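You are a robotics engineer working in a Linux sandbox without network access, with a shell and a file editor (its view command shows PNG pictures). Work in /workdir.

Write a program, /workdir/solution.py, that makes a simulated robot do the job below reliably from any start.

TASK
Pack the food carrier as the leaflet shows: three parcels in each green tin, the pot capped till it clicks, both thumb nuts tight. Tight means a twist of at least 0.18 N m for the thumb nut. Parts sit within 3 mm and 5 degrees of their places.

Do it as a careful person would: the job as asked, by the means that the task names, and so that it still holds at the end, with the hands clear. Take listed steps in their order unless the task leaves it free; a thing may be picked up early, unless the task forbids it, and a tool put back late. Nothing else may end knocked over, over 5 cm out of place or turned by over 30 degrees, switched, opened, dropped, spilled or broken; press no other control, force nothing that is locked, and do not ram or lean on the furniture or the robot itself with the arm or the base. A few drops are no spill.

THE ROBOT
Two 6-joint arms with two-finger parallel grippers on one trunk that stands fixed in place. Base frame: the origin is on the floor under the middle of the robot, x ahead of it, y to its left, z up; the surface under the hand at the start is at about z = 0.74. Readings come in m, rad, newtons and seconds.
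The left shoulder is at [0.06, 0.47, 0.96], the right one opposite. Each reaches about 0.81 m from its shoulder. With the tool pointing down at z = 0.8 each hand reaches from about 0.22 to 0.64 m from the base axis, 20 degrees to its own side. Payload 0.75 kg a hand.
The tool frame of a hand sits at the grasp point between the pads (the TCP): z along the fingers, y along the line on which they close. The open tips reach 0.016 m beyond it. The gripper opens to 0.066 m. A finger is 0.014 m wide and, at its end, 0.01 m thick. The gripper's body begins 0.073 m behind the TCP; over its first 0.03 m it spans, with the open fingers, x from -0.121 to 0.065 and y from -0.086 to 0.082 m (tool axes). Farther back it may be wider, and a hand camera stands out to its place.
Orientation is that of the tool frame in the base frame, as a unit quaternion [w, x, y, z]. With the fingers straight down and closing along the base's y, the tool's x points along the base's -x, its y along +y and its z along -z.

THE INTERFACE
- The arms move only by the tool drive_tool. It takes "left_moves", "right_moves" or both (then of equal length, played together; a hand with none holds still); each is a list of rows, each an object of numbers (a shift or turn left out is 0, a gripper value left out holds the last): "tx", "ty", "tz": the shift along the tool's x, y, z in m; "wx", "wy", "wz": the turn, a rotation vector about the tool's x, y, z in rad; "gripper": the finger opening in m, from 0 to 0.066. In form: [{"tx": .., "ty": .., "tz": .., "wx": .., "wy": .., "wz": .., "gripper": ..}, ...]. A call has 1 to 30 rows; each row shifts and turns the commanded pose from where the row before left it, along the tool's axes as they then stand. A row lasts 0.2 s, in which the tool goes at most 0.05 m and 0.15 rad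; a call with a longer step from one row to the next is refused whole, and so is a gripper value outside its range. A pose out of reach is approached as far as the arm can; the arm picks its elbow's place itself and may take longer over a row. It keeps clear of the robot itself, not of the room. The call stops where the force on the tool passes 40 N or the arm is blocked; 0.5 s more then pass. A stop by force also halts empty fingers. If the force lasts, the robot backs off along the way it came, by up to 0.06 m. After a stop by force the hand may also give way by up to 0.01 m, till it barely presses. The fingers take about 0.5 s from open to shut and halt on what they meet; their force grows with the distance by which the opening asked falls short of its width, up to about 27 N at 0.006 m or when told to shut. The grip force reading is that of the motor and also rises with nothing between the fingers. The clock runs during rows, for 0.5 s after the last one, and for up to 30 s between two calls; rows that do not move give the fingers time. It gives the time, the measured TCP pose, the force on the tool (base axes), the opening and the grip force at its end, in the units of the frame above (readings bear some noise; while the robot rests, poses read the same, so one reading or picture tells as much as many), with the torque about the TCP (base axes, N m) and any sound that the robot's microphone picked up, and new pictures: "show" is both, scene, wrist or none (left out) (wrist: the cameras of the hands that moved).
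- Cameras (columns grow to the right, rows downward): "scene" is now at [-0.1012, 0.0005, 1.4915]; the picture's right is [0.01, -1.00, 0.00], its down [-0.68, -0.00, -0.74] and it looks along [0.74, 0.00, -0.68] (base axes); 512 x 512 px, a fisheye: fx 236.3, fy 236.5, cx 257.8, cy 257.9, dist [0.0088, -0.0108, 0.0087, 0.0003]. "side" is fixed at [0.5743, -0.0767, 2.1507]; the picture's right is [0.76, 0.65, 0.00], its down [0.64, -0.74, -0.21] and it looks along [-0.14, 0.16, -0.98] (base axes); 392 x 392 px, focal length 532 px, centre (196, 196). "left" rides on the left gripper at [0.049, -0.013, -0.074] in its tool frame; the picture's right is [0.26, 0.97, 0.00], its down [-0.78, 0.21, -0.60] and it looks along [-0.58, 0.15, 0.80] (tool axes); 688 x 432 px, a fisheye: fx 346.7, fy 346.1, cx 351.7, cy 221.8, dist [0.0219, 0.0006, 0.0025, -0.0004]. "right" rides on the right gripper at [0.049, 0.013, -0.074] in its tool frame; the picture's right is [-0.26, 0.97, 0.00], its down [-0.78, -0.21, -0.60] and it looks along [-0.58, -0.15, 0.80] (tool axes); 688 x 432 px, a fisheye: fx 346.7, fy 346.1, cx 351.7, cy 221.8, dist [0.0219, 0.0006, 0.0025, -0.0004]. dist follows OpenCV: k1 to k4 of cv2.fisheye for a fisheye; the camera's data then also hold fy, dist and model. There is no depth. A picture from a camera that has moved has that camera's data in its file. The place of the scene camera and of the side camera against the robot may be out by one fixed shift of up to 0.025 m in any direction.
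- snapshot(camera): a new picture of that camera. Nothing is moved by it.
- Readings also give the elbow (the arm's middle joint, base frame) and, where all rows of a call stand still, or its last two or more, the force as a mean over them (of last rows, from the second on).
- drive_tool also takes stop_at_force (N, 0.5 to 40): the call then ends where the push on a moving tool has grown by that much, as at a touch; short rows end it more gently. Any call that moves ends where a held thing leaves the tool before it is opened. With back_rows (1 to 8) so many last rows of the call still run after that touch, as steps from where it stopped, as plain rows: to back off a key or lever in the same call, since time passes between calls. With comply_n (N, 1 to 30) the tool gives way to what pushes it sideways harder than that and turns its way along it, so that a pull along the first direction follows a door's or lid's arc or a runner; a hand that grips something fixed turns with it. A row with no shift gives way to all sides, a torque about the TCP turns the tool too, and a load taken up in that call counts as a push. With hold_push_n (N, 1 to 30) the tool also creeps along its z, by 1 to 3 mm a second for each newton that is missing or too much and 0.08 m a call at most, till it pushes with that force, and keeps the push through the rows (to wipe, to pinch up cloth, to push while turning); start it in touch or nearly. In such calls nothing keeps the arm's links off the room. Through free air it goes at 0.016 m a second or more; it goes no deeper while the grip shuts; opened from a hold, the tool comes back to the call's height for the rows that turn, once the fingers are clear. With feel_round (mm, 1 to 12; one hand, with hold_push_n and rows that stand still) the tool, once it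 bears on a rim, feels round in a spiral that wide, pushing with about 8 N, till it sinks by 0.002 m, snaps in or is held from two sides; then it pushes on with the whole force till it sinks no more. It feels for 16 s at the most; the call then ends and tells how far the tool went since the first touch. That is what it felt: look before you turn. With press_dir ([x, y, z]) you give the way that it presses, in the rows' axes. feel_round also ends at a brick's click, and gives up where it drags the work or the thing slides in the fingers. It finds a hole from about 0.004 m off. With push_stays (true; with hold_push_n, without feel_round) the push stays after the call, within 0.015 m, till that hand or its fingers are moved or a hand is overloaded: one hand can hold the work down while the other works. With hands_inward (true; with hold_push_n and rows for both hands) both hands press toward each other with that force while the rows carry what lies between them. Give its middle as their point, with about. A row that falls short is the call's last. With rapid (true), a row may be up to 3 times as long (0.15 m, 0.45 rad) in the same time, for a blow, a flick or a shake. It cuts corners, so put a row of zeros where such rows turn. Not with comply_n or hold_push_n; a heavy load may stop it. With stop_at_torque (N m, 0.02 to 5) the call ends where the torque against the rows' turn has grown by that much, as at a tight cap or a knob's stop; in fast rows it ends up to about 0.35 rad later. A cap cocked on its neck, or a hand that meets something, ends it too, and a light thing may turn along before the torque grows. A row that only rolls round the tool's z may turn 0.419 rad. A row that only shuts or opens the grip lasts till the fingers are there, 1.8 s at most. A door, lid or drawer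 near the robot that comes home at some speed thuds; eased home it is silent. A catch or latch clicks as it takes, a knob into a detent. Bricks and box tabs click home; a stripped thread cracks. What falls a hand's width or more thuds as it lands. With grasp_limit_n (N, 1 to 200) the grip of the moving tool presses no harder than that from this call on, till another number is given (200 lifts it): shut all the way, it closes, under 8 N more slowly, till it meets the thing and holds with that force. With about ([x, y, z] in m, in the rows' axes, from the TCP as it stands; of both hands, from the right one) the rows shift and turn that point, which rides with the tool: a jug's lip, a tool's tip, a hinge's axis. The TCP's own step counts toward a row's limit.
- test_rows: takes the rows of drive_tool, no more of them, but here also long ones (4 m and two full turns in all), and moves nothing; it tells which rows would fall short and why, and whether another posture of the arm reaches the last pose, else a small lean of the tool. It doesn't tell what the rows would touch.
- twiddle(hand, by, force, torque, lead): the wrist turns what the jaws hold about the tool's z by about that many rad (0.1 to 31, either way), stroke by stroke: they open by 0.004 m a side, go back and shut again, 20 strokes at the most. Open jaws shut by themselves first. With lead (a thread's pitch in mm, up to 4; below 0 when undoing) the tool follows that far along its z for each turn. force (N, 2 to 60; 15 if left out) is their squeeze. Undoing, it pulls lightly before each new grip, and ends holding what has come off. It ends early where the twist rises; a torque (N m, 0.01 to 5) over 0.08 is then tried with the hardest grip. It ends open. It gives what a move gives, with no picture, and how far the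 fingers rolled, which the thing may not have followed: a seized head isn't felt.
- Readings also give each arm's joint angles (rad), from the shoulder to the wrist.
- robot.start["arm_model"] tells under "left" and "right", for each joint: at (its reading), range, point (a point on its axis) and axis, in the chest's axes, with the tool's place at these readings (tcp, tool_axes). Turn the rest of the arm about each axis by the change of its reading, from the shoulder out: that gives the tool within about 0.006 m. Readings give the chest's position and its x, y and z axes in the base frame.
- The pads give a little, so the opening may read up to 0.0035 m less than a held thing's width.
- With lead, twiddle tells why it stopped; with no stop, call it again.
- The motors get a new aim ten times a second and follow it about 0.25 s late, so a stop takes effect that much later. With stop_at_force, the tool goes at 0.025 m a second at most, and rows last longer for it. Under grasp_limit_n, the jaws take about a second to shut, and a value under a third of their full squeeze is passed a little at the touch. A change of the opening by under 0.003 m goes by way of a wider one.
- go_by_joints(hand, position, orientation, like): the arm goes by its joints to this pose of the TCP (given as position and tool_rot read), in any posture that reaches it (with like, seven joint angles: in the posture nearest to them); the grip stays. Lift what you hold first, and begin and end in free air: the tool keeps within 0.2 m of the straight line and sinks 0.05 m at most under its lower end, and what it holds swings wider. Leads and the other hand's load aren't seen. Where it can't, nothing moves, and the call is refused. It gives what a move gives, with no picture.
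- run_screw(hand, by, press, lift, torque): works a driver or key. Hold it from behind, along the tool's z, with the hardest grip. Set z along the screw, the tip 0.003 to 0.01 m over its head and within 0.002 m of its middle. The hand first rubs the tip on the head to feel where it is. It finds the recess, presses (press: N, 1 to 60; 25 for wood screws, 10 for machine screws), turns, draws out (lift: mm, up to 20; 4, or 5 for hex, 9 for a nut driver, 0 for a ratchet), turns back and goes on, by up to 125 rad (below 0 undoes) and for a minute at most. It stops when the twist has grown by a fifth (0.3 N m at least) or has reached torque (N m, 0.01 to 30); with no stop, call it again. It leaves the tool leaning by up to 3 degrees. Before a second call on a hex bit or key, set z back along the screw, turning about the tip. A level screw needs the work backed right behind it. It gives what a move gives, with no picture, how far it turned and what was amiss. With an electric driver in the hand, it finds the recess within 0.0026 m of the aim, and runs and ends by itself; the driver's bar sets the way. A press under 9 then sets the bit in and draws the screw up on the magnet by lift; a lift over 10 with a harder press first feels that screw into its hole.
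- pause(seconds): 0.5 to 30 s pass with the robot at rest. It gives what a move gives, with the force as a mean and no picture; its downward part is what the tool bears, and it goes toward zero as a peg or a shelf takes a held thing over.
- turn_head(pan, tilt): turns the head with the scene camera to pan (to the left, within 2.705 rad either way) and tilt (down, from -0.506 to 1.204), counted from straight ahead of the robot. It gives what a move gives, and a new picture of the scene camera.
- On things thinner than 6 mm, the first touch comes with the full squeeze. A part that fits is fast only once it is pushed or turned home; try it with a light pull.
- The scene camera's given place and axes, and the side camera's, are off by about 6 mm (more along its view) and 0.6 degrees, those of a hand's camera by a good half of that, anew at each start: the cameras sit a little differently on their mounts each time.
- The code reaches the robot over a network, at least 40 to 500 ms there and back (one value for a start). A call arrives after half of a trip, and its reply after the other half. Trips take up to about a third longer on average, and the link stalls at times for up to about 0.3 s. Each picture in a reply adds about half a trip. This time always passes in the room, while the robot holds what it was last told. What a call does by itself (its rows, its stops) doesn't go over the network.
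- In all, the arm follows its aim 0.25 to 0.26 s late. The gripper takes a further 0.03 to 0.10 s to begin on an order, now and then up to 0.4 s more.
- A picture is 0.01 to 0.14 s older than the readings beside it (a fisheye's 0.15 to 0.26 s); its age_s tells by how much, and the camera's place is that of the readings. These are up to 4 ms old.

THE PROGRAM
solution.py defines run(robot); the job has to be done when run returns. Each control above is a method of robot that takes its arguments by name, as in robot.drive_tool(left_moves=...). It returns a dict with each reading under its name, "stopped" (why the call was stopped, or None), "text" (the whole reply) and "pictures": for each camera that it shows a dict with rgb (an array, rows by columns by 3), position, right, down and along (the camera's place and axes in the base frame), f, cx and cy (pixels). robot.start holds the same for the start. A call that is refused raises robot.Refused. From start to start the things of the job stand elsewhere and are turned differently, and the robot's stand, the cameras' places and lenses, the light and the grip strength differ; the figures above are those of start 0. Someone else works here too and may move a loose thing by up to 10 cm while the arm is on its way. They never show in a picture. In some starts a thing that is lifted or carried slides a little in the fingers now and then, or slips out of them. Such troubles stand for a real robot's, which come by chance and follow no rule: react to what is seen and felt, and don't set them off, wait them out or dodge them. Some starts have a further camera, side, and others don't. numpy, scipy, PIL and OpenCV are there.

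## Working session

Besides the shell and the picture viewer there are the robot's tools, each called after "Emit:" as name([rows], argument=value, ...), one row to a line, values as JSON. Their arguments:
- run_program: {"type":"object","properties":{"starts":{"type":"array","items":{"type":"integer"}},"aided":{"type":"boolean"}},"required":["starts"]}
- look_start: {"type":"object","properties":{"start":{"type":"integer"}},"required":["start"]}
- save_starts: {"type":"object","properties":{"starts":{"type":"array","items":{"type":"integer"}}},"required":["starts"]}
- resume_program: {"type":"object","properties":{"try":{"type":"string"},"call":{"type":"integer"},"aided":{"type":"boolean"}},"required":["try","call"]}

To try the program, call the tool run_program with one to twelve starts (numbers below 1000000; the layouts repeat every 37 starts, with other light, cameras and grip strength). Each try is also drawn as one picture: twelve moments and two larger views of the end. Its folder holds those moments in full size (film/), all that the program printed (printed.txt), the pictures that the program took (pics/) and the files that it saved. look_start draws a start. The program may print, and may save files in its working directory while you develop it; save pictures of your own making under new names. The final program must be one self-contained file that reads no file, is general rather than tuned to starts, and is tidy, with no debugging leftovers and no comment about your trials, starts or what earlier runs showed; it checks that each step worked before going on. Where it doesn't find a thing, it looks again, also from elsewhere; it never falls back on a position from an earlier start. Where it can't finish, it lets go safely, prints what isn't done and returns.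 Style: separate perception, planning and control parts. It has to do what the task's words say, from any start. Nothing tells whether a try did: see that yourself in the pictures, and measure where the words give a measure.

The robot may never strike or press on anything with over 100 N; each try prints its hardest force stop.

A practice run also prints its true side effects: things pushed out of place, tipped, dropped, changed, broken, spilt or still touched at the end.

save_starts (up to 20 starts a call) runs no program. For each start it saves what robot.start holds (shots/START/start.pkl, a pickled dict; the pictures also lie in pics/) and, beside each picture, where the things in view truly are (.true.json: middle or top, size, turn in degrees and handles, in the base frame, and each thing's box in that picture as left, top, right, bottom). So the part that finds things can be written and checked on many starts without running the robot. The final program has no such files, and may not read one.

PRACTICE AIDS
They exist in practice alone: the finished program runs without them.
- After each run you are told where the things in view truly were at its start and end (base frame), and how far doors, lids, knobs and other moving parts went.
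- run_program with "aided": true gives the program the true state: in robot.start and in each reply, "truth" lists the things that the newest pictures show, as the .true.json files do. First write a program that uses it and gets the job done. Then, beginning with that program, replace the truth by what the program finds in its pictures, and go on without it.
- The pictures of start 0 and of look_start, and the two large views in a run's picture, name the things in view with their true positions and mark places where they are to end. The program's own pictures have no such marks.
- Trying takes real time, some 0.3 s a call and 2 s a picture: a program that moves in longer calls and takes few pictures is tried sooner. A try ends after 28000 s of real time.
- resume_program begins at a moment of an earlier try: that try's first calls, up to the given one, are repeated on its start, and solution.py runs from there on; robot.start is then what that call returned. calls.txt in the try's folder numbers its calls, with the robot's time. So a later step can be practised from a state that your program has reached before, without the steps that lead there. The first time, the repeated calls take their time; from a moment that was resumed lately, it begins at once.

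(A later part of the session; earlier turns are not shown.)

```bash
cd /workdir && cat dev/layouts.py && cat src/l_room.py && cat src/b_dims.py src/a_head.py
```

```text
# plans the whole job on the true layouts
exec(open('/workdir/dev/env.py').read())
import json,re
names={'carrier frame':FRAME,'ribbed tin':GREEN_TIN,'sauce tin':SAUCE_TIN,'carrier lid':LID,'steamed leaf parcel':PARCEL,'chilli paste pot':POT,'pot cap':CAP,'thumb nut':NUT}
D=run_data('23_9')
def layout(s):
    T={}
    for f in glob.glob(f'/workdir/shots/{s}/pics/*.true.json'):
        d=json.load(open(f)); d=d if isinstance(d,list) else d.get('things',d)
        for t in d: T[(t['name'],tuple(np.round(t['centre'],3)))]=t
    job=job_at(D,60); sc=job.scene; sc.carrier=[]
    sc.loose=[Thing(names[t['name']],upright(*t['centre'][:2],t['centre'][2]-names[t['name']].height/2,t['yaw']*DEG)) for t in T.values() if t['name'] in names]
    for t in sc.loose: t.pose=at_height(t.pose,TABLE_Z+(4*MM if t.position[2]>0.742 and t.kind not in ROUND_PARTS else 0))
    fr=[t for t in sc.loose if t.kind is FRAME][0]; lid=[t for t in sc.loose if t.kind is LID][0]; yel=[t for t in sc.loose if t.kind is SAUCE_TIN][0]
    tray=[t for t in T.values() if t['name']=='parcel tray']; g=sc.ground
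    g.tray=upright(*tray[0]['centre'][:2],TABLE_Z,np.pi/2) if tray else upright(*(fr.position[:2]+(0.02,-0.24)),TABLE_Z,np.pi/2)
    g.leaflet=upright(max(lid.position[0],yel.position[0])+0.072,g.tray[1,3]+0.2,TABLE_Z)
    g.bare=((g.spots[...,0]>g.tray[0,3]-0.11)&(g.spots[...,1]>g.tray[1,3]-0.42)&(g.spots[...,1]<fr.position[1]+0.36))*1.0
    g.flat=g._flat_ground(sc.loose); sc.pack(fr)
    return job
def plan(job,kind,seat,lift,opening,steepest=np.pi):
    h=job.hands; sc=job.scene; thing=job.next_part(kind); t0=time.time()
    room=Room(sc.ground,sc.tiers if kind not in ROUND_PARTS else [sc.frame],seat.base.position)
    pl=h.planner.placings(kind,seat.poses(lift),room,opening,steepest); out=''
    for k in range(5):
        trs=h.planner.transfers(thing,pl,h.room(thing,thing.position),h.free_spots(thing))
        if not trs or trs[0].cost>18:
            pull=h.planner.pull(thing,h.room(thing,thing.position),sc.ground)
            if pull: out+=f'PULL{pull[0][0]}{np.linalg.norm(pull[1])*1e3:.0f}^'+f"{tilt_of(h.planner.touch(pull[0],thing.position+UP*0.017,h.room(thing))[1])/DEG:.0f}"; thing.pose=shifted(thing.pose,pull[1]); continue
        if not trs: out+=f'NONE{thing.position[:2]*1e3}y{yaw_of(thing.pose)/DEG:.0f}'; break
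        t=trs[0]; out+=f"{t.arm[0] if t.is_relay else 'D'}{t.cost:.0f}"+('!' if t.cost>15 else '')+(f'^{tilt_of(t.grip)/DEG:.0f}' if tilt_of(t.grip)>29*DEG else '')
        if not t.is_relay: break
        thing.pose=t.goal
    else: out+='LOOP'
    thing.pose=seat.poses()[0]; sc.pack(thing); job.slow=max(getattr(job,'slow',0),time.time()-t0)
    return kind.name[:3]+':'+out
def whole(job):
    sc=job.scene; o=[]
    for n in range(2):
        o.append(plan(job,GREEN_TIN,Seat(GREEN_TIN,sc.frame,pose(UP*sc.next_tier_height)),0,20*MM))
        for lane in (0,-1,1): o.append(plan(job,PARCEL,Seat(PARCEL,sc.tiers[-1],pose((0,lane*LANE_PITCH,TIN_FLOOR_Z))),12.5*MM if lane else 6*MM if n==0 else 3*MM,32*MM))
    o.append(plan(job,SAUCE_TIN,Seat(SAUCE_TIN,sc.frame,pose(UP*sc.next_tier_height)),0,20*MM))
    o.append(plan(job,POT,Seat(POT,sc.tiers[-1],pose(UP*TIN_FLOOR_Z)),0.5*MM,57*MM,21*DEG))
    o.append(plan(job,CAP,Seat(CAP,sc.carrier[-1],pose(UP*CAP_SEAT_Z)),0,64*MM,21*DEG))
    o.append(plan(job,LID,Seat(LID,sc.frame,pose(UP*sc.next_tier_height)),0,20*MM))
    for side in (-1,1): o.append(plan(job,NUT,Seat(NUT,sc.frame,pose((side*S.rod_x,0,NUT_START_Z))),0,36*MM,1*DEG))
    return o
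for s in map(int,sys.argv[1:]):
    job=layout(s); o=whole(job); print(s,f'{job.slow:.0f}s',' '.join(x for x in o if re.search('NONE|LOOP|!|\\^',x)),flush=True)


# ======================================================================================
# Planning: what an arm reaches, and what it has to keep clear of
# ======================================================================================

class Reach:
    """Which tool poses suit an arm. Its methods take stacks of poses."""

    def __init__(self, chain):
        self.chain = chain
        shoulder, elbow, wrist = chain.points[[1, 2, 4]]
        self.upper, self.fore, self.hand = np.linalg.norm([elbow - shoulder, wrist - elbow, chain.tool[:3, 3] - wrist], axis=1)
        self.longest = 0.977 * (self.upper + self.fore)

    @property
    def shoulder(self):
        return self.chain.base.pose[:3, 3]

    def outward(self, point):
        return np.arctan2(*(point - self.shoulder)[1::-1])

    def wrists(self, tools):
        """Where the wrist is, seen from the shoulder."""
        return tools[..., :3, 3] - self.hand * tools[..., :3, 2] - self.shoulder

    def forearms(self, tools):
        wrists = self.wrists(tools)
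        span = np.linalg.norm(wrists, axis=-1, keepdims=True)
        dip = np.arccos(np.clip((span ** 2 + self.fore ** 2 - self.upper ** 2) / (2 * span * self.fore), -1, 1)) - np.arcsin(wrists[..., 2:] / span)
        return unit(wrists * (1, 1, 0)) * np.cos(dip) - UP * np.sin(dip)

    def wrist_angles(self, tools):
        """The forearm's roll, the wrist's bend and the hand's twist."""
        forearms, fingers, closing = self.forearms(tools), tools[..., :3, 2], tools[..., :3, 1]
        hinge = unit(np.cross(forearms, fingers))
        roll, bend = np.arccos(np.clip([dot(hinge, unit(np.cross(UP, forearms))), dot(forearms, fingers)], -1, 1))
        return roll, bend, np.arctan2(dot(np.cross(closing, hinge), fingers), dot(closing, hinge))

    def strain(self, tools):
        """A cost that rises toward each of the arm's limits and is infinite beyond them."""
        wrists, (roll, bend, twist) = self.wrists(tools), self.wrist_angles(tools)
        ranges = [(np.linalg.norm(wrists, axis=-1), 0.5, self.longest), (flat_distance(wrists, 0), 0.34, 0.19), (roll, 0, 75 * DEG),
                  (bend, 45 * DEG, 14 * DEG), (bend, 95 * DEG, 116 * DEG), (np.abs(twist), 90 * DEG, 160 * DEG)]
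        shares = np.maximum([(value - easy) / (limit - easy) for value, easy, limit in ranges], 0)
        return np.where(shares.max(0) < 1, 2 * (shares ** 4).sum(0), np.inf)

    def bearings(self, tool):
        """The wrist's bearing from the shoulder, and the hand's yaw counted so that it never winds past the wrist's stops."""
        x, y, _ = self.wrists(tool)
        rough = np.arctan2(y, x) + self.wrist_angles(tool)[2]
        return np.arctan2(y, x), rough + wrapped(np.arctan2(-tool[0, 1], tool[1, 1]) - rough)

    def sweep(self, start, goal):
        """Poses from one to the other, on an arc round the shoulder and at the start's height."""
        (bearing, yaw), (last_bearing, last_yaw) = self.bearings(start), self.bearings(goal)
        radius, last_radius = flat_distance(self.wrists(np.array([start, goal])), 0)
        rest = rotvec_of(turn(UP * (yaw - last_yaw)) @ goal[:3, :3] @ start[:3, :3].T)
        count = 2 + int(max(flat_distance(start[:3, 3], goal[:3, 3]) / 0.015, abs(last_yaw - yaw) / 0.1, np.linalg.norm(rest) / 0.1))
        tools = []
        for share in np.linspace(0, 1, count):
            rotation = turn(UP * (last_yaw - yaw) * share) @ turn(rest * share) @ start[:3, :3]
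            wrist = self.shoulder + heading(bearing + (last_bearing - bearing) * share) * (radius + (last_radius - radius) * share)
            tools.append(at_height(pose(wrist + self.hand * rotation[:, 2], rotation), start[2, 3]))
        return np.array(tools)

    def drawn_in(self, tools):
        """These poses, each drawn toward the shoulder as far as is needed to reach it."""
        wrists, tools = self.wrists(tools), tools.copy()
        beyond = flat_distance(wrists, 0) - np.sqrt((self.longest + 3 * MM) ** 2 - wrists[:, 2] ** 2)
        tools[:, :3, 3] -= unit(wrists * (1, 1, 0)) * np.maximum(beyond, 0)[:, None]
        return tools


def slab(z, x_from, x_to, y_from, y_to):
    """Points that fill a level rectangle; it is given in mm."""
    x, y = (np.linspace(a, b, 1 + int(np.ceil(abs(b - a) / 7))) for a, b in ((x_from, x_to), (y_from, y_to)))
    return np.array(list(itertools.product(x, y, [z]))) * MM


@functools.cache
def hand_points(name, opening):
    """Points on those faces of a hand that can meet something below it, in the tool's axes."""
    sections = [(16, -3, 10, 10), (6, -5, 11, 10), (-6, -9, 13, 11), (-20, -14, 17, 17), (-40, -24, 26, 24), (-60, -30, 30, 28)]
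    finger = np.vstack([slab(z, a, b, 0, thickness) for z, a, b, thickness in sections]) + (0, opening / 2, 0)
    lens = -13 if name == 'left' else 13
    rail = [slab(-73, -24, 24, -84, 84), slab(-98, -38, -30, -84, 84), slab(-98, 30, 38, -84, 84)]
    camera = [slab(-68, 42, 65, lens - 14, lens + 14), slab(-85, 30, 65, lens - 20, lens + 20), slab(-120, 45, 65, -35, 35)]
    box = [slab(-90, -105, -95, -25, 25), slab(-96, -88, -88, -25, 25), slab(-100, -81, -74, -25, 25), slab(-106, -67, -45, -25, 25), slab(-108, -120, -112, -25, 25)]
    return np.vstack([finger, finger * (1, -1, 1), *rail, *camera, *box])


@dataclass(frozen=True)
class Solid:
    """An upright box with round edges, or a ring, as a part of a thing."""
    radius: float
    top: float
    x: float = 0.0
    y: float = 0.0
    half_x: float = 0.0
    half_y: float = 0.0
    hollow: float = -1.0

    def gaps(self, points):
        x, y, z = points.T
        along, across = np.maximum(np.abs(x - self.x) - self.half_x, 0), np.maximum(np.abs(y - self.y) - self.half_y, 0)
        distance = np.sqrt(along ** 2 + across ** 2)
        return np.maximum(np.maximum(distance - self.radius, self.hollow - distance), z - self.top)


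def at_both_rods(radius, top):
    return [Solid(radius, top, side * S.rod_x) for side in (-1, 1)]


TIN_SOLIDS = [Solid(67 * MM, 38 * MM), *at_both_rods(S.ear_r, S.ear_z)]
TIN_FROM_INSIDE = [Solid(85 * MM, 38 * MM, hollow=66 * MM)]
SOLIDS = {
    FRAME: [Solid(S.plate_r, S.plate_z), *at_both_rods(13 * MM, S.plate_z), *at_both_rods(5 * MM, S.rod_z)],
    GREEN_TIN: TIN_SOLIDS,
    SAUCE_TIN: TIN_SOLIDS,
    LID: [Solid(67 * MM, 14 * MM), Solid(7 * MM, 44 * MM, half_x=36 * MM), *at_both_rods(S.ear_r, S.lid_ear_z)],
    PARCEL: [Solid(2 * MM, 17 * MM, half_x=31 * MM, half_y=12.5 * MM)],
    POT: [Solid(S.pot_r, 26 * MM)],
    CAP: [Solid(S.cap_r, 10 * MM)],
    NUT: [Solid(S.nut_r, 16 * MM)],
}


@functools.cache
def foot_points(kind):
    """Points that fill a part's underside."""
    grid = slab(0, -88, 88, -66, 66) if kind in ROUND_PARTS else slab(0, -33, 33, -33, 33)
    return grid[np.min([solid.gaps(grid) for solid in SOLIDS[kind]], 0) < 4 * MM]


class Room:
    """The obstacles on the table, for a hand that works at the focus."""

    AMPLE = 27 * MM

    def __init__(self, ground, things, focus=None):
        self.leaflet, self.bodies = ground and ground.leaflet, []
        for thing in things:
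            inside = focus is not None and thing.kind in TINS and flat_distance(focus, thing.position) < 55 * MM
            self.bodies.append((thing.pose, TIN_FROM_INSIDE if inside else SOLIDS[thing.kind]))
        if ground:
            (x, y), top = TRAY_HALF_SIZE - 3 * MM, TRAY_RIM_Z - TABLE_Z
            self.bodies.append((ground.tray, [rim for side in (-1, 1) for rim in (
                Solid(3 * MM, top, x=side * x, half_y=y), Solid(3 * MM, top, y=side * y, half_x=x))]))

    def gaps(self, points):
        """How far each row of points stays from all obstacles."""
        flat = points.reshape(-1, 3)
        (x, y, z), gaps = flat.T.astype(np.float32), np.full(len(flat), self.AMPLE)
        for placed, solids in self.bodies:
            extent = max(np.hypot(abs(s.x) + s.half_x, abs(s.y) + s.half_y) + s.radius for s in solids) + self.AMPLE
            near = np.flatnonzero(z < float(placed[2, 3] + max(s.top for s in solids) + self.AMPLE))
            near = near[(x[near] - placed[0, 3]) ** 2 + (y[near] - placed[1, 3]) ** 2 < extent ** 2]
            local = apply(inverse(placed), flat[near])
            gaps[near] = np.min([gaps[near]] + [solid.gaps(local) for solid in solids], 0)
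        gaps = np.minimum(gaps, np.maximum(x - PLATFORM_FRONT_X, z - PLATFORM_TOP_Z))
        if self.leaflet is not None:
            x, y, z = apply(inverse(self.leaflet), flat).T
            sides = z * np.sin(LEAFLET_LEAN) - x * np.cos(LEAFLET_LEAN), np.abs(y) - LEAFLET_HALF_WIDTH, z - LEAFLET_HEIGHT
            gaps = np.minimum(gaps, np.max(sides, 0))
        return gaps.reshape(points.shape[:-1]).min(-1)


def points_of(reach, tools, body):
    """Where the points of a body that rides on the tool are at each of these poses, with those of the forearm's underside."""
    forearms = reach.forearms(tools)[:, None]
    side = unit(np.cross(UP, forearms))
    axis = reach.shoulder + reach.wrists(tools)[:, None] - forearms * np.linspace(0, 0.2, 11)[:, None]
    forearm = [axis + np.cross(side, forearms) * 35 * MM + side * offset for offset in (-25 * MM, 0, 25 * MM)]
    return np.concatenate([body @ np.swapaxes(tools[:, :3, :3], 1, 2) + tools[:, None, :3, 3], *forearm], 1)


def route(reach, room, body, start, goal, low, margin=25 * MM):
    """The legs from one pose to another: up, across and down. A low route stays no higher than is needed."""
    tools = reach.sweep(start, goal)
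    heights = np.full(len(tools), min(start[2, 3], goal[2, 3]))
    heights[[0, -1]] = start[2, 3], goal[2, 3] + 12 * MM
    if not low:
        climb = 15 * MM * np.arange(len(tools))
        heights = np.minimum(heights.max(), np.minimum(heights[0] + climb, heights[-1] + climb[::-1]))
        heights[[0, -1]] = start[2, 3], goal[2, 3] + 12 * MM
    for _ in range(30):
        tools[:, 2, 3] = heights
        short = room.gaps(points_of(reach, reach.drawn_in(tools), body)) < margin
        if not short.any():
            break
        heights += short * 10 * MM
    heights = np.minimum(np.maximum.accumulate(heights), np.maximum.accumulate(heights[::-1])[::-1])
    ahead = np.abs(np.arange(len(tools))[:, None] - np.arange(len(tools)))
    tools[:, 2, 3] = (heights - 15 * MM * np.maximum(ahead - 2, 0)).max(1)
    tools = reach.drawn_in(tools)
    return [[tools[0]], list(tools[1:]), [goal]]


# ======================================================================================
# The parts. Each has its origin in the middle of its foot and its x along its length.
# ======================================================================================

TABLE_Z = 0.74


@dataclass
class Size:
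    bead_r: float = 65.07 * MM
    bead_z: float = 35.58 * MM
    bead_t: float = 1.49 * MM
    lid_bead_r: float = 65.41 * MM
    lid_bead_z: float = 3.10 * MM
    lid_bead_t: float = 0.93 * MM
    rod_x: float = 79.04 * MM
    ear_r: float = 9.44 * MM
    hole_r: float = 4.57 * MM
    ear_z: float = 29.32 * MM
    lid_ear_z: float = 2.78 * MM
    rib_y: float = 17.36 * MM
    rib_half: float = 1.83 * MM
    rib_z: float = 10.12 * MM
    plate_r: float = 69.64 * MM
    plate_z: float = 5.39 * MM
    tab_x: float = 91.65 * MM
    tab_y: float = 11.63 * MM
    rod_z: float = 137.80 * MM
    tip_r: float = 1.96 * MM
    lid_top_z: float = 12.00 * MM
    nut_r: float = 13.12 * MM
    nut_z: float = 13.66 * MM
    nut_foot: float = 2.92 * MM
    bore_r: float = 3.77 * MM
    cap_r: float = 27.33 * MM
    cap_z: float = 8.01 * MM
    cap_foot: float = -0.51 * MM
    pot_r: float = 24.49 * MM
    pot_z: float = 24.44 * MM
    mouth_r: float = 22.69 * MM
    handle_r: float = 5.73 * MM
    handle_z: float = 34.54 * MM
    parcel_x: float = 31.62 * MM
    parcel_y: float = 14.28 * MM
    parcel_z: float = 14.99 * MM
    parcel_slope: float = 5.56 * MM
    parcel_round: float = 3.73 * MM


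S = Size()
TRAY_HALF_SIZE, TRAY_FLOOR_Z, TRAY_RIM_Z = np.array([100 * MM, 92.5 * MM]), TABLE_Z + 4 * MM, TABLE_Z + 10 * MM
LEAFLET_HALF_WIDTH, LEAFLET_HEIGHT, LEAFLET_LEAN = 0.21, 0.265, 30 * DEG
PLATFORM_FRONT_X, PLATFORM_TOP_Z = 0.162, 0.85
RODS = np.array([(-S.rod_x, 0, 0), (S.rod_x, 0, 0)])
WIDEST_OPENING = 66 * MM
FIRST_TIER_Z, TIER_HEIGHT, TIN_FLOOR_Z, LANE_PITCH, CAP_SEAT_Z = 7 * MM, 38 * MM, 4.5 * MM, 35 * MM, 18.5 * MM
THREAD_PITCH, NUT_SEAT_Z, NUT_START_Z, OVER_LID_Z = 1 * MM, 126.5 * MM, 132.5 * MM, 133.5 * MM
ALL_THE_WAY = NUT_SEAT_Z - 5 * MM
"""Packs the food carrier: tins, parcels, pot, cap, lid and thumb nuts, in the leaflet's order.

Poses are 4x4 matrices in the base frame; lengths are in m and angles in rad.
"""
import contextlib
import functools
import itertools
from dataclasses import dataclass

import cv2
import numpy as np
from scipy.signal import fftconvolve
from scipy.spatial.transform import Rotation

MM = 0.001
DEG = np.pi / 180
UP = np.array([0.0, 0.0, 1.0])


# ======================================================================================
# Geometry
# ======================================================================================

def turn(rotvec):
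    """Rotation matrix of a rotation vector."""
    return cv2.Rodrigues(np.asarray(rotvec, float))[0]


def rotvec_of(matrix):
    skew = np.array([matrix[2, 1] - matrix[1, 2], matrix[0, 2] - matrix[2, 0], matrix[1, 0] - matrix[0, 1]]) / 2
    cosine, sine = (np.trace(matrix[:3, :3]) - 1) / 2, np.linalg.norm(skew) + 1e-15
    return skew * np.arctan2(sine, cosine) / sine if cosine > 0 else Rotation.from_matrix(matrix[:3, :3]).as_rotvec()


def pose(position=(0, 0, 0), rotation=None):
    out = np.eye(4)
    out[:3, 3] = position
    if rotation is not None:
        out[:3, :3] = rotation
    return out


def upright(x, y, z, yaw=0.0):
    return pose((x, y, z), turn(UP * yaw))


def inverse(p):
    return pose(-p[:3, :3].T @ p[:3, 3], p[:3, :3].T)


def apply(p, points):
    return np.asarray(points, float) @ p[:3, :3].T + p[:3, 3]


def shifted(p, shift):
    return pose(p[:3, 3] + shift, p[:3, :3])


def raised(p, height):
    return shifted(p, UP * height)


def at_height(p, z):
    return raised(p, z - p[2, 3])


def nudged(p, step):
    """The pose shifted by step[:3] and turned about its own origin by step[3:], in the outer axes."""
    return pose(p[:3, 3] + step[:3], turn(step[3:]) @ p[:3, :3])


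def difference(a, b):
    """The step that nudges pose b onto pose a."""
    return np.r_[a[:3, 3] - b[:3, 3], rotvec_of(a[:3, :3] @ b[:3, :3].T)]


def yaw_of(p):
    return np.arctan2(p[1, 0], p[0, 0])


def tilt_of(p):
    return np.arccos(min(1.0, abs(p[2, 2])))


def wrapped(angle, period=2 * np.pi):
    return (angle + period / 2) % period - period / 2


def unit(v):
    return v / (np.linalg.norm(v, axis=-1, keepdims=True) + 1e-12)


def dot(a, b):
    return (a * b).sum(-1)


def flat_distance(a, b):
    return np.linalg.norm((np.asarray(a) - b)[..., :2], axis=-1)


def heading(angle):
    angle = np.asarray(angle, float)
    return np.stack([np.cos(angle), np.sin(angle), 0 * angle], -1)


def tool_down(position, yaw=0.0, pitch=0.0):
    """A tool pose with the fingers down; the hand's camera looks along the yaw, and a pitch swings the tips that way."""
    return pose(position, turn(UP * yaw) @ turn((0, -pitch, 0)) @ np.diag([-1.0, 1.0, -1.0]))
```

```bash
cd /workdir && cat src/m_arm.py src/n_handle.py
```

```text
# ======================================================================================
# Control: moving an arm
# ======================================================================================

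class Trouble(Exception):
    """A step did not go as planned."""


class Missing(Exception):
    """A part is nowhere to be seen."""


class Arm:
    """Moves one arm along true poses of its tool, and keeps what it last reported."""

    ROW_KEYS = ('tx', 'ty', 'tz', 'wx', 'wy', 'wz')
    ROW_SHIFT, ROW_TURN, MOST_ROWS = 28 * MM, 0.09, 30
    EASING = (0.57, 0.86, 1.0)

    def __init__(self, robot, name):
        start = robot.start
        self.robot, self.name, self.clicks = robot, name, 0
        chest = pose(start['chest position'], Rotation.from_matrix(np.array(start['chest axes']).T).as_matrix())
        self.chain = Chain(start['arm_model'][name], chest)
        self._read(start)
        self.camera = HandCamera(self.chain, start['pictures'][name], self.joints)
        self.aim, self.lead = self.joints, np.zeros(6)

    def _read(self, reply):
        joints = np.array(reply[f'{self.name}_joint angles'])[self.chain.used]
        tool, jacobian = self.chain.forward(joints)
        self.joints = joints + np.linalg.pinv(jacobian[:3]) @ (reply[f'{self.name}_position'] - tool[:3, 3])
        self.opening, self.squeeze = reply[f'{self.name}_grip_width'], reply[f'{self.name}_finger_force']
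        self.stopped = reply.get('stopped') or ('fell short' if 'hand out of reach' in reply.get('text', '') else None)
        self.clicks += any(sound in str(reply.get('heard')) for sound in ('snap', 'click'))
        self.bearing = reply[f'{self.name}_force'][2]
        self.twist = -dot(np.array(reply[f'{self.name}_wrist_torque']), tool[:3, 2])
        self.force, self.text = np.array(reply[f'{self.name}_force']), reply.get('text', '')  #dev

    @property
    def pose(self):
        return self.chain.true_forward(self.joints)[0]

    @property
    def aimed(self):
        return self.chain.true_forward(self.aim)[0]

    def rebase(self):
        """From now on, moves are counted from where the tool has got to."""
        self.aim = self.joints

    def _span(self, step):
        """How many rows a step takes at the full pace."""
        return max(np.linalg.norm(step[:3]) / self.ROW_SHIFT, np.linalg.norm(step[3:]) / self.ROW_TURN, 1e-6)

    def _spaced(self, leg, pace):
        """The poses of a leg, one a row, with a gentle start and stop."""
        steps = [difference(b, a) for a, b in zip(leg, leg[1:])]
        way = np.r_[0, np.cumsum([self._span(step) for step in steps])]
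        shares = np.linspace(0, 1, int(np.ceil(way[-1] / pace)) + 1)[1:]
        places = np.interp(way[-1] * shares * (0.3 + 0.7 * shares * (3 - 2 * shares)), way, np.arange(len(leg)))
        return [nudged(leg[k], steps[k] * (place - k)) for place in places for k in [min(int(place), len(steps) - 1)]]

    def _command(self, joints, lead):
        """The pose to ask for. Friction makes each joint trail, the shoulder more the farther the arm reaches."""
        reach = flat_distance(self.chain.forward(joints)[0][:3, 3], self.chain.shoulder)
        return self.chain.forward(joints + lead * np.array([0.1, 0.1 + 1.35 * reach, 0.4, 0.08, 0.2, 0.12]) * DEG)[0]

    def _commands(self, legs, pace):
        """The poses to ask for along these legs, each a list of poses, and the aim and lead that they leave."""
        aim, lead, tool = self.aim, self.lead, self.aimed
        commands = [self._command(aim, lead)]
        for leg in legs:
            for tool in self._spaced([tool, *leg], pace):
                joints = self.chain.solve(tool, aim)
                if joints is None or np.abs(joints - aim).max() > 0.45:
                    raise Trouble(f'the {self.name} arm has no smooth way there')
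                aim, lead = joints, np.clip(lead + (joints - aim) / (0.05 * DEG), -1, 1)
                last = commands[-1]
                step = difference(self._command(aim, lead), last)
                count = int(np.ceil(self._span(step) / (1.4 * pace)))
                commands += [nudged(last, step * share) for share in np.linspace(0, 1, count + 1)[1:]]
        step = difference(commands[-1], commands[-2])
        commands[-1:] = [nudged(commands[-2], step * share) for share in self.EASING]
        return commands, aim, lead

    def _rows(self, commands):
        steps = [inverse(a) @ b for a, b in zip(commands, commands[1:])]
        return [dict(zip(self.ROW_KEYS, map(float, np.r_[step[:3, 3], rotvec_of(step)]))) for step in steps]

    def reaches(self, *legs):
        """Whether the robot says that it can follow these legs."""
        try:
            commands = self._commands(legs, 1.0)[0]
            picks = np.unique(np.rint(np.linspace(0, len(commands) - 1, self.MOST_ROWS + 1)).astype(int))
            reply = self.robot.test_rows(**{f'{self.name}_moves': self._rows([commands[k] for k in picks])})
        except (Trouble, self.robot.Refused):
            return False
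        note('test', reply['text'][:300] if 'every row is in reach' not in reply['text'] else 'ok')  #dev
        return 'every row is in reach' in reply['text']

    def _drive(self, rows, **options):
        for first in range(0, len(rows), self.MOST_ROWS):
            try:
                self._read(self.robot.drive_tool(**{f'{self.name}_moves': rows[first:first + self.MOST_ROWS]}, **options))
            except self.robot.Refused as refusal:
                self.stopped = f'was refused: {refusal}'
            note_move(self)  #dev
            if self.stopped:
                self.rebase()
                break

    def follow(self, *legs, pace=1.0, opening=None, **options):
        commands, self.aim, self.lead = self._commands(legs, pace)
        rows = self._rows(commands)
        if opening is not None:
            rows[0]['gripper'] = opening
        self._drive(rows + [{}], **options)

    def move(self, *goals, **options):
        self.follow(*([goal] for goal in goals), **options)

    def trim(self, shift):
        """Shifts the pose that is asked for, with no regard to friction."""
        self._drive([dict(zip(self.ROW_KEYS, map(float, shift @ self.pose[:3, :3])))])

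    def roll_to(self, angle, step=0.4, **options):
        """Turns the last joint alone."""
        count = int(np.ceil(abs(self.aim[5] - angle) / step))
        rows = [{'wz': float(self.aim[5] - angle) / count} for _ in range(count)]
        self.aim = np.r_[self.aim[:5], angle]
        self._drive(rows + [{}], **options)

    def hold_still(self):
        """Takes new readings at rest, and counts further moves from there."""
        self._drive([{}])
        self.rebase()

    def grip(self, opening, **options):
        self._drive([{'gripper': opening}, {}], **options)

    def look(self):
        rgb = self.robot.snapshot(camera=self.name)['pictures'][self.name]['rgb']
        picture = Picture(self.camera, rgb, self.joints, self.opening)
        note_picture(picture)  #dev
        return picture


# ======================================================================================
# Control: looking, picking up and putting down
# ======================================================================================

# Poses of the tool for the survey and for waiting: x, y, z, and yaw and pitch in degrees.
SURVEY_VIEWS = {
    'left': [(0.32, 0.15, 1.02, 0, -10), (0.42, 0.05, 0.97, 80, 0), (0.48, 0.30, 0.97, 90, 0), (0.34, 0.45, 1.02, 0, -15),
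             (0.46, 0.62, 0.97, -80, 0), (0.46, 0.36, 1.0, -150, 0), (0.32, 0.40, 0.96, -80, 0)],
    'right': [(0.33, -0.30, 1.02, 0, -15), (0.48, -0.25, 0.97, 10, 0), (0.48, -0.25, 0.97, 90, 0), (0.32, -0.22, 0.97, 90, 0),
              (0.32, -0.03, 0.97, 75, 10), (0.32, -0.03, 1.02, 0, -10), (0.44, -0.10, 0.98, -70, 0)],
}
WAITING = {'left': (0.33, 0.5, 1.03, 0, 0), 'right': (0.3, -0.35, 1.03, 0, 0)}


def tool_at(x, y, z, yaw, pitch):
    return tool_down((x, y, z), yaw * DEG, pitch * DEG)


class Hands:
    """Both arms, of which one works while the other waits, and the thing that it holds."""

    def __init__(self, robot, scene):
        self.arms = {name: Arm(robot, name) for name in ('left', 'right')}
        self.planner = Planner({name: arm.camera for name, arm in self.arms.items()})
        self.scene, self.arm = scene, self.arms['right']
        self.held, self.grip = None, None

    @property
    def reach(self):
        return self.planner.reaches[self.arm.name]

    def room(self, without=None, focus=None):
        return Room(self.scene.ground, [thing for thing in self.scene.things if thing is not without], focus)

    def free_spots(self, thing):
        """Where there is room to set a thing down."""
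        radius = max(thing.kind.half_size) + 22 * MM * (thing.kind in ROUND_PARTS)
        spots = self.scene.ground.free_spots(radius + 8 * MM)
        return spots[self.room(thing).gaps(spots[:, None] + UP * 12 * MM + circle(radius, 0, 24)[0]) > 16 * MM]

    # ---- Moves

    def check(self):
        if self.held:
            self.held.pose = self.arm.pose @ inverse(self.grip)
            if self.arm.opening < HANDLING[self.held.kind].widths[0]:
                raise Trouble(f'the {self.held.kind.name} has slipped out of the fingers')
        if self.arm.stopped:
            raise Trouble(f'the {self.arm.name} arm {self.arm.stopped}')

    def move(self, *goals, **options):
        self.arm.move(*goals, **options)
        self.check()

    def rise(self, height):
        self.arm.rebase()
        self.move(self.reach.drawn_in(raised(self.arm.pose, height)[None])[0], pace=0.5)

    def lower(self, goal, tolerance=1.5 * MM):
        """Goes slowly down to a pose, and makes up for what the arm misses of its height unless it has touched something."""
        self.move(goal, pace=0.25)
        excess = self.arm.pose[2, 3] - goal[2, 3]
        if excess < -2 * tolerance:
            self.arm.rebase()
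            self.move(raised(goal, 4 * MM), goal, pace=0.1)
        elif tolerance < excess < 6 * MM and self.arm.bearing < 12:
            self.arm.rebase()
            self.move(goal, pace=0.1)
        if self.arm.pose[2, 3] - goal[2, 3] > 3.5 * MM:
            raise Trouble(f'something is in the way of the {self.arm.name} hand')

    def settle(self, goal, tolerance):
        """Brings the tool onto a pose that it is near. Each try comes slowly from above, so that the joints lag alike."""
        for _ in range(5):
            self.arm.rebase()
            error = difference(self.arm.pose, goal)
            if np.hypot(*error[:2]) + 0.03 * np.linalg.norm(error[3:]) < tolerance:
                break
            self.move(raised(goal, 4 * MM), goal, pace=0.1)
        self.arm.rebase()

    def way_to(self, goal, opening=0.0, carried=None):
        """Legs to a pose that keep clear of all that is known and that the robot says it can follow, or None."""
        arm, (thing, grip) = self.arm, carried or (self.held, self.grip)
        body, room = hand_points(arm.name, round(max(arm.opening, opening), 3)), self.room(thing)
        if thing:
            body = np.vstack([body, apply(inverse(grip), foot_points(thing.kind))])
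        for stops in ([arm.aimed, goal], [arm.aimed, tool_at(*WAITING[arm.name]), goal]):
            legs = [leg for start, end in zip(stops, stops[1:]) for leg in route(self.reach, room, body, start, end, self.held is not None)]
            if arm.reaches(*legs):
                return legs
        return None

    def travel(self, *choices, opening=None):
        """Goes to the first of these poses that there is a way to."""
        for goal in choices:
            legs = self.way_to(goal, opening or 0.0)
            if legs:
                self.arm.follow(*legs, opening=opening)
                self.check()
                return self.arm.rebase()
        raise Trouble(f'the {self.arm.name} arm cannot go there')

    def park(self):
        self.travel(tool_at(*WAITING[self.arm.name]))

    def use(self, name):
        if self.arm.name != name:
            self.park()
            self.arm = self.arms[name]

    # ---- Looks

    def look_from(self, *choices):
        self.travel(*choices, opening=WIDEST_OPENING)
        return self.arm.look()

    def look_at(self, point, distance, yaw, aside=18 * DEG):
        return self.look_from(*self.planner.views(self.arm.name, self.room(), point, distance, yaw, aside))

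    def survey(self):
        survey = Survey([arm.camera for arm in self.arms.values()])
        for name, views in SURVEY_VIEWS.items():
            self.use(name)
            for view in views:
                survey.add(self.look_from(tool_at(*view), raised(tool_at(*view), 20 * MM)))
                for arm in self.arms.values():
                    arm.rebase()
        self.scene.chart(survey)

    def search(self, kind, near):
        """Finds a thing: first round the point where it was last known, then all over the table."""
        names = sorted(self.arms, key=lambda name: flat_distance(self.arms[name].chain.shoulder, near) - 0.15 * (name == self.arm.name))
        spot, outward = np.r_[near[:2], self.scene.level(kind, near)], self.planner.reaches[names[0]].outward(near)
        looks = [(names[0], self.planner.views(names[0], self.room(), spot, 0.3, outward + swing * DEG)) for swing in (0, 80, -80)]
        looks += [(name, [tool_at(*view)]) for name in names for view in SURVEY_VIEWS[name]]
        for name, views in looks:
            self.use(name)
            views = [view for view in views[:2] if self.way_to(view, WIDEST_OPENING)]
            thing = views and self.scene.discover(self.look_from(views[0]), kind, near)
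            if thing:
                note_thing('found', thing)  #dev
                return thing
        raise Missing(f'no {kind.name} can be found')

    def find_again(self, thing):
        self.scene.loose.remove(thing)
        thing.pose = self.search(thing.kind, thing.position).pose
        self.scene.loose.append(thing)

    def inspect(self):
        """A picture of the carrier from above, by which its pose is brought up to date."""
        self.use('left')
        for swing, distance in ((0, 0.15), (0, 0.24), (60 * DEG, 0.24)):
            frame = self.scene.frame
            outward = self.reach.outward(frame.position)
            yaw = outward + wrapped(yaw_of(frame.pose) + np.pi / 2 + swing - outward, np.pi)
            picture = self.look_at(frame.position + UP * S.rod_z, distance, yaw, 17 * DEG)
            if self.scene.follow_carrier(picture):
                note_thing('frame', frame)  #dev
                return picture
        raise Trouble('the carrier is not where it was')

    def confirm(self, thing, picture, spread, least=0.4):
        if not refit(picture, [thing], spread, least=least):
            raise Trouble(f'the {thing.kind.name} is not where it was')

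    def measure_held(self):
        """Finds how the thing sits in the fingers. Returns the picture, with what the thing hides marked."""
        arm, thing = self.arm, self.held
        picture, thing.pose = arm.look(), arm.pose @ inverse(self.grip)
        if not refit_held(picture, thing, apply(arm.pose, (PAD_X, 0, FINGERTIP_Z - 4 * MM))):
            raise Trouble(f'the {thing.kind.name} has shifted in the fingers')
        self.grip = inverse(thing.pose) @ arm.pose
        note_thing('held', thing)  #dev
        outline = foot_points(thing.kind)
        picture.hide(apply(thing.pose, np.vstack([outline, outline + UP * thing.kind.level])))
        return picture

    # ---- Gripping

    def pick_up(self, thing, grip):
        arm, way, large = self.arm, HANDLING[thing.kind], thing.kind in ROUND_PARTS
        tool, above = thing.pose @ grip, thing.kind.height - way.tips + 10 * MM
        if large:
            picture = self.look_at(thing.position + UP * thing.kind.level, 0.25, np.arctan2(-tool[0, 1], tool[1, 1]), 20 * DEG)
        else:
            picture = self.look_from(raised(tool, 60 * MM))
        self.confirm(thing, picture, spread_of(5, 0.3, 0.1, 5))
        note_thing('seen', thing)  #dev
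        if large:
            self.travel(raised(thing.pose @ grip, above), opening=way.opening)
        else:
            self.move(raised(thing.pose @ grip, above), pace=0.6, opening=way.opening)
        self.confirm(thing, arm.look(), spread_of(2, 0.3, 0.1, 0.3 if large else 2), 0.15)
        note_thing('near', thing)  #dev
        self.settle(raised(thing.pose @ grip, above), 2 * MM)
        self.lower(thing.pose @ grip, min(0.7 * way.tips, 2 * MM))
        arm.grip(0.0, grasp_limit_n=way.force)
        if not way.widths[0] < arm.opening < way.widths[1]:
            raise Trouble(f'the fingers missed the {thing.kind.name}')
        self.held, self.grip = thing, inverse(thing.pose) @ arm.pose
        self.move(raised(thing.pose @ grip, 35 * MM), pace=0.5)
        self.measure_held()

    def let_go(self, play=12 * MM):
        """Opens the fingers and draws them up. If they then prove to be wedged in something, they go back and try with less play."""
        self.check()
        arm, width, release = self.arm, self.arm.opening, self.arm.pose
        opening, self.held = min(width + play, WIDEST_OPENING), None
        arm.grip(opening)
        self.rise(45 * MM)
        if arm.opening < opening - 2 * MM:
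            self.move(raised(release, 2 * MM), pace=0.25)
            arm.grip(width + 1 * MM)
            self.rise(45 * MM)

    def set_down(self, rest):
        thing = self.held
        self.travel(raised(rest @ self.grip, 20 * MM))
        with contextlib.suppress(Trouble):
            self.measure_held()
        tool = rest @ self.grip
        lowest = apply(tool, hand_points(self.arm.name, round(self.arm.opening, 3)))[:, 2].min()
        self.move(raised(tool, max(0.0, rest[2, 3] - lowest)), pace=0.25)
        self.let_go()
        thing.pose = upright(*thing.position[:2], rest[2, 3], yaw_of(thing.pose))

    def choose(self, thing, transfers):
        """The first of these transfers whose poses the robot says that it reaches, or None."""
        for transfer in transfers:
            self.use(transfer.arm)
            if all(self.way_to(placed @ transfer.grip, carried=(thing, transfer.grip)) for placed in (thing.pose, transfer.goal)):
                return transfer
        return None

    def fetch(self, thing, placings):
        """Gets a thing into the left hand, in stages if need be. Returns the goal that suits the grip."""
        for _ in range(5):
            room = self.room(thing, thing.position)
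            transfer = self.choose(thing, self.planner.transfers(thing, placings, room, self.free_spots(thing)))
            pull = (transfer is None or transfer.cost > Planner.HIGH_COST) and self.planner.pull(thing, room, self.scene.ground)
            if pull:
                note('pull', thing.kind.name, pull[0], pull[1] * 1e3, transfer and transfer.cost)  #dev
                self.pull(thing, *pull)
            elif transfer:
                note('plan', thing.kind.name, transfer.arm, 'relay' if transfer.is_relay else 'direct', transfer.cost, 'tilt', tilt_of(transfer.grip) / DEG, 'grip', transfer.grip[:3, 3] * 1e3, 'goal', transfer.goal[:3, 3] * 1e3)  #dev
                self.pick_up(thing, transfer.grip)
                if not transfer.is_relay:
                    return transfer.goal
                self.set_down(transfer.goal)
            else:
                break
        raise Trouble(f'the {thing.kind.name} is out of reach')

    def come_free(self):
        """Ends with an empty hand in free air, whatever went wrong. A thing that is still held is set down."""
        arm, thing = self.arm, self.held
        arm.hold_still()
        if thing and arm.opening > HANDLING[thing.kind].widths[0]:
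            self.rise(10 * MM)
            self.set_down(self.planner.resting_place(arm.name, thing, self.grip, self.room(thing), self.free_spots(thing)))
        else:
            self.held = None
            if arm.opening > 1 * MM and arm.squeeze > 5:
                arm.grip(min(arm.opening + 6 * MM, WIDEST_OPENING))
            self.rise(50 * MM)

    # ---- Work with shut fingertips

    def poise(self, thing, point):
        """Brings the shut fingertips just over a point on a thing. Returns the pose in which they would touch it."""
        tool = self.planner.touch(self.arm.name, point, self.room(thing, point))[1]
        self.travel(raised(tool, 30 * MM), opening=0.0)
        self.move(raised(tool, 10 * MM), pace=0.4)
        self.settle(raised(tool, 10 * MM), 1.5 * MM)
        return tool

    def press(self, thing, point):
        """Presses ever harder on a point of a thing till it clicks."""
        arm, clicks, tool = self.arm, self.arm.clicks, self.poise(thing, point)
        for depth in np.array([4, 7, 10, 13]) * MM:
            arm.move(raised(tool, -depth), pace=0.15)
            if arm.clicks > clicks or arm.stopped:
                break
        self.move(raised(tool, 40 * MM), pace=0.4)

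    def slide(self, thing, point, shift):
        """Bears lightly on a point of a thing and draws it along."""
        arm, tool = self.arm, raised(self.poise(thing, point), -3 * MM)
        self.move(tool, pace=0.15)
        start = arm.pose[:3, 3]
        self.move(shifted(tool, shift), pace=0.2)
        for _ in range(3):
            rest = (start + shift - arm.pose[:3, 3]) * (1, 1, 0)
            if 0.5 * MM < np.linalg.norm(rest) < 5 * MM:
                arm.trim(rest)
        note_thing('slid', thing, (arm.pose[:3, 3] - start) * 1e3)  #dev
        thing.pose = shifted(thing.pose, shift)
        self.rise(40 * MM)

    def pull(self, thing, name, shift):
        """Slides a thing that is too far away to be gripped nearer."""
        self.use(name)
        self.confirm(thing, self.look_at(thing.position, 0.2, self.reach.outward(thing.position), 30 * DEG), spread_of(5, 0.3, 0.1, 5))
        note_thing('seen', thing)  #dev
        self.slide(thing, thing.position + UP * thing.kind.height, shift)
        self.find_again(thing)
```

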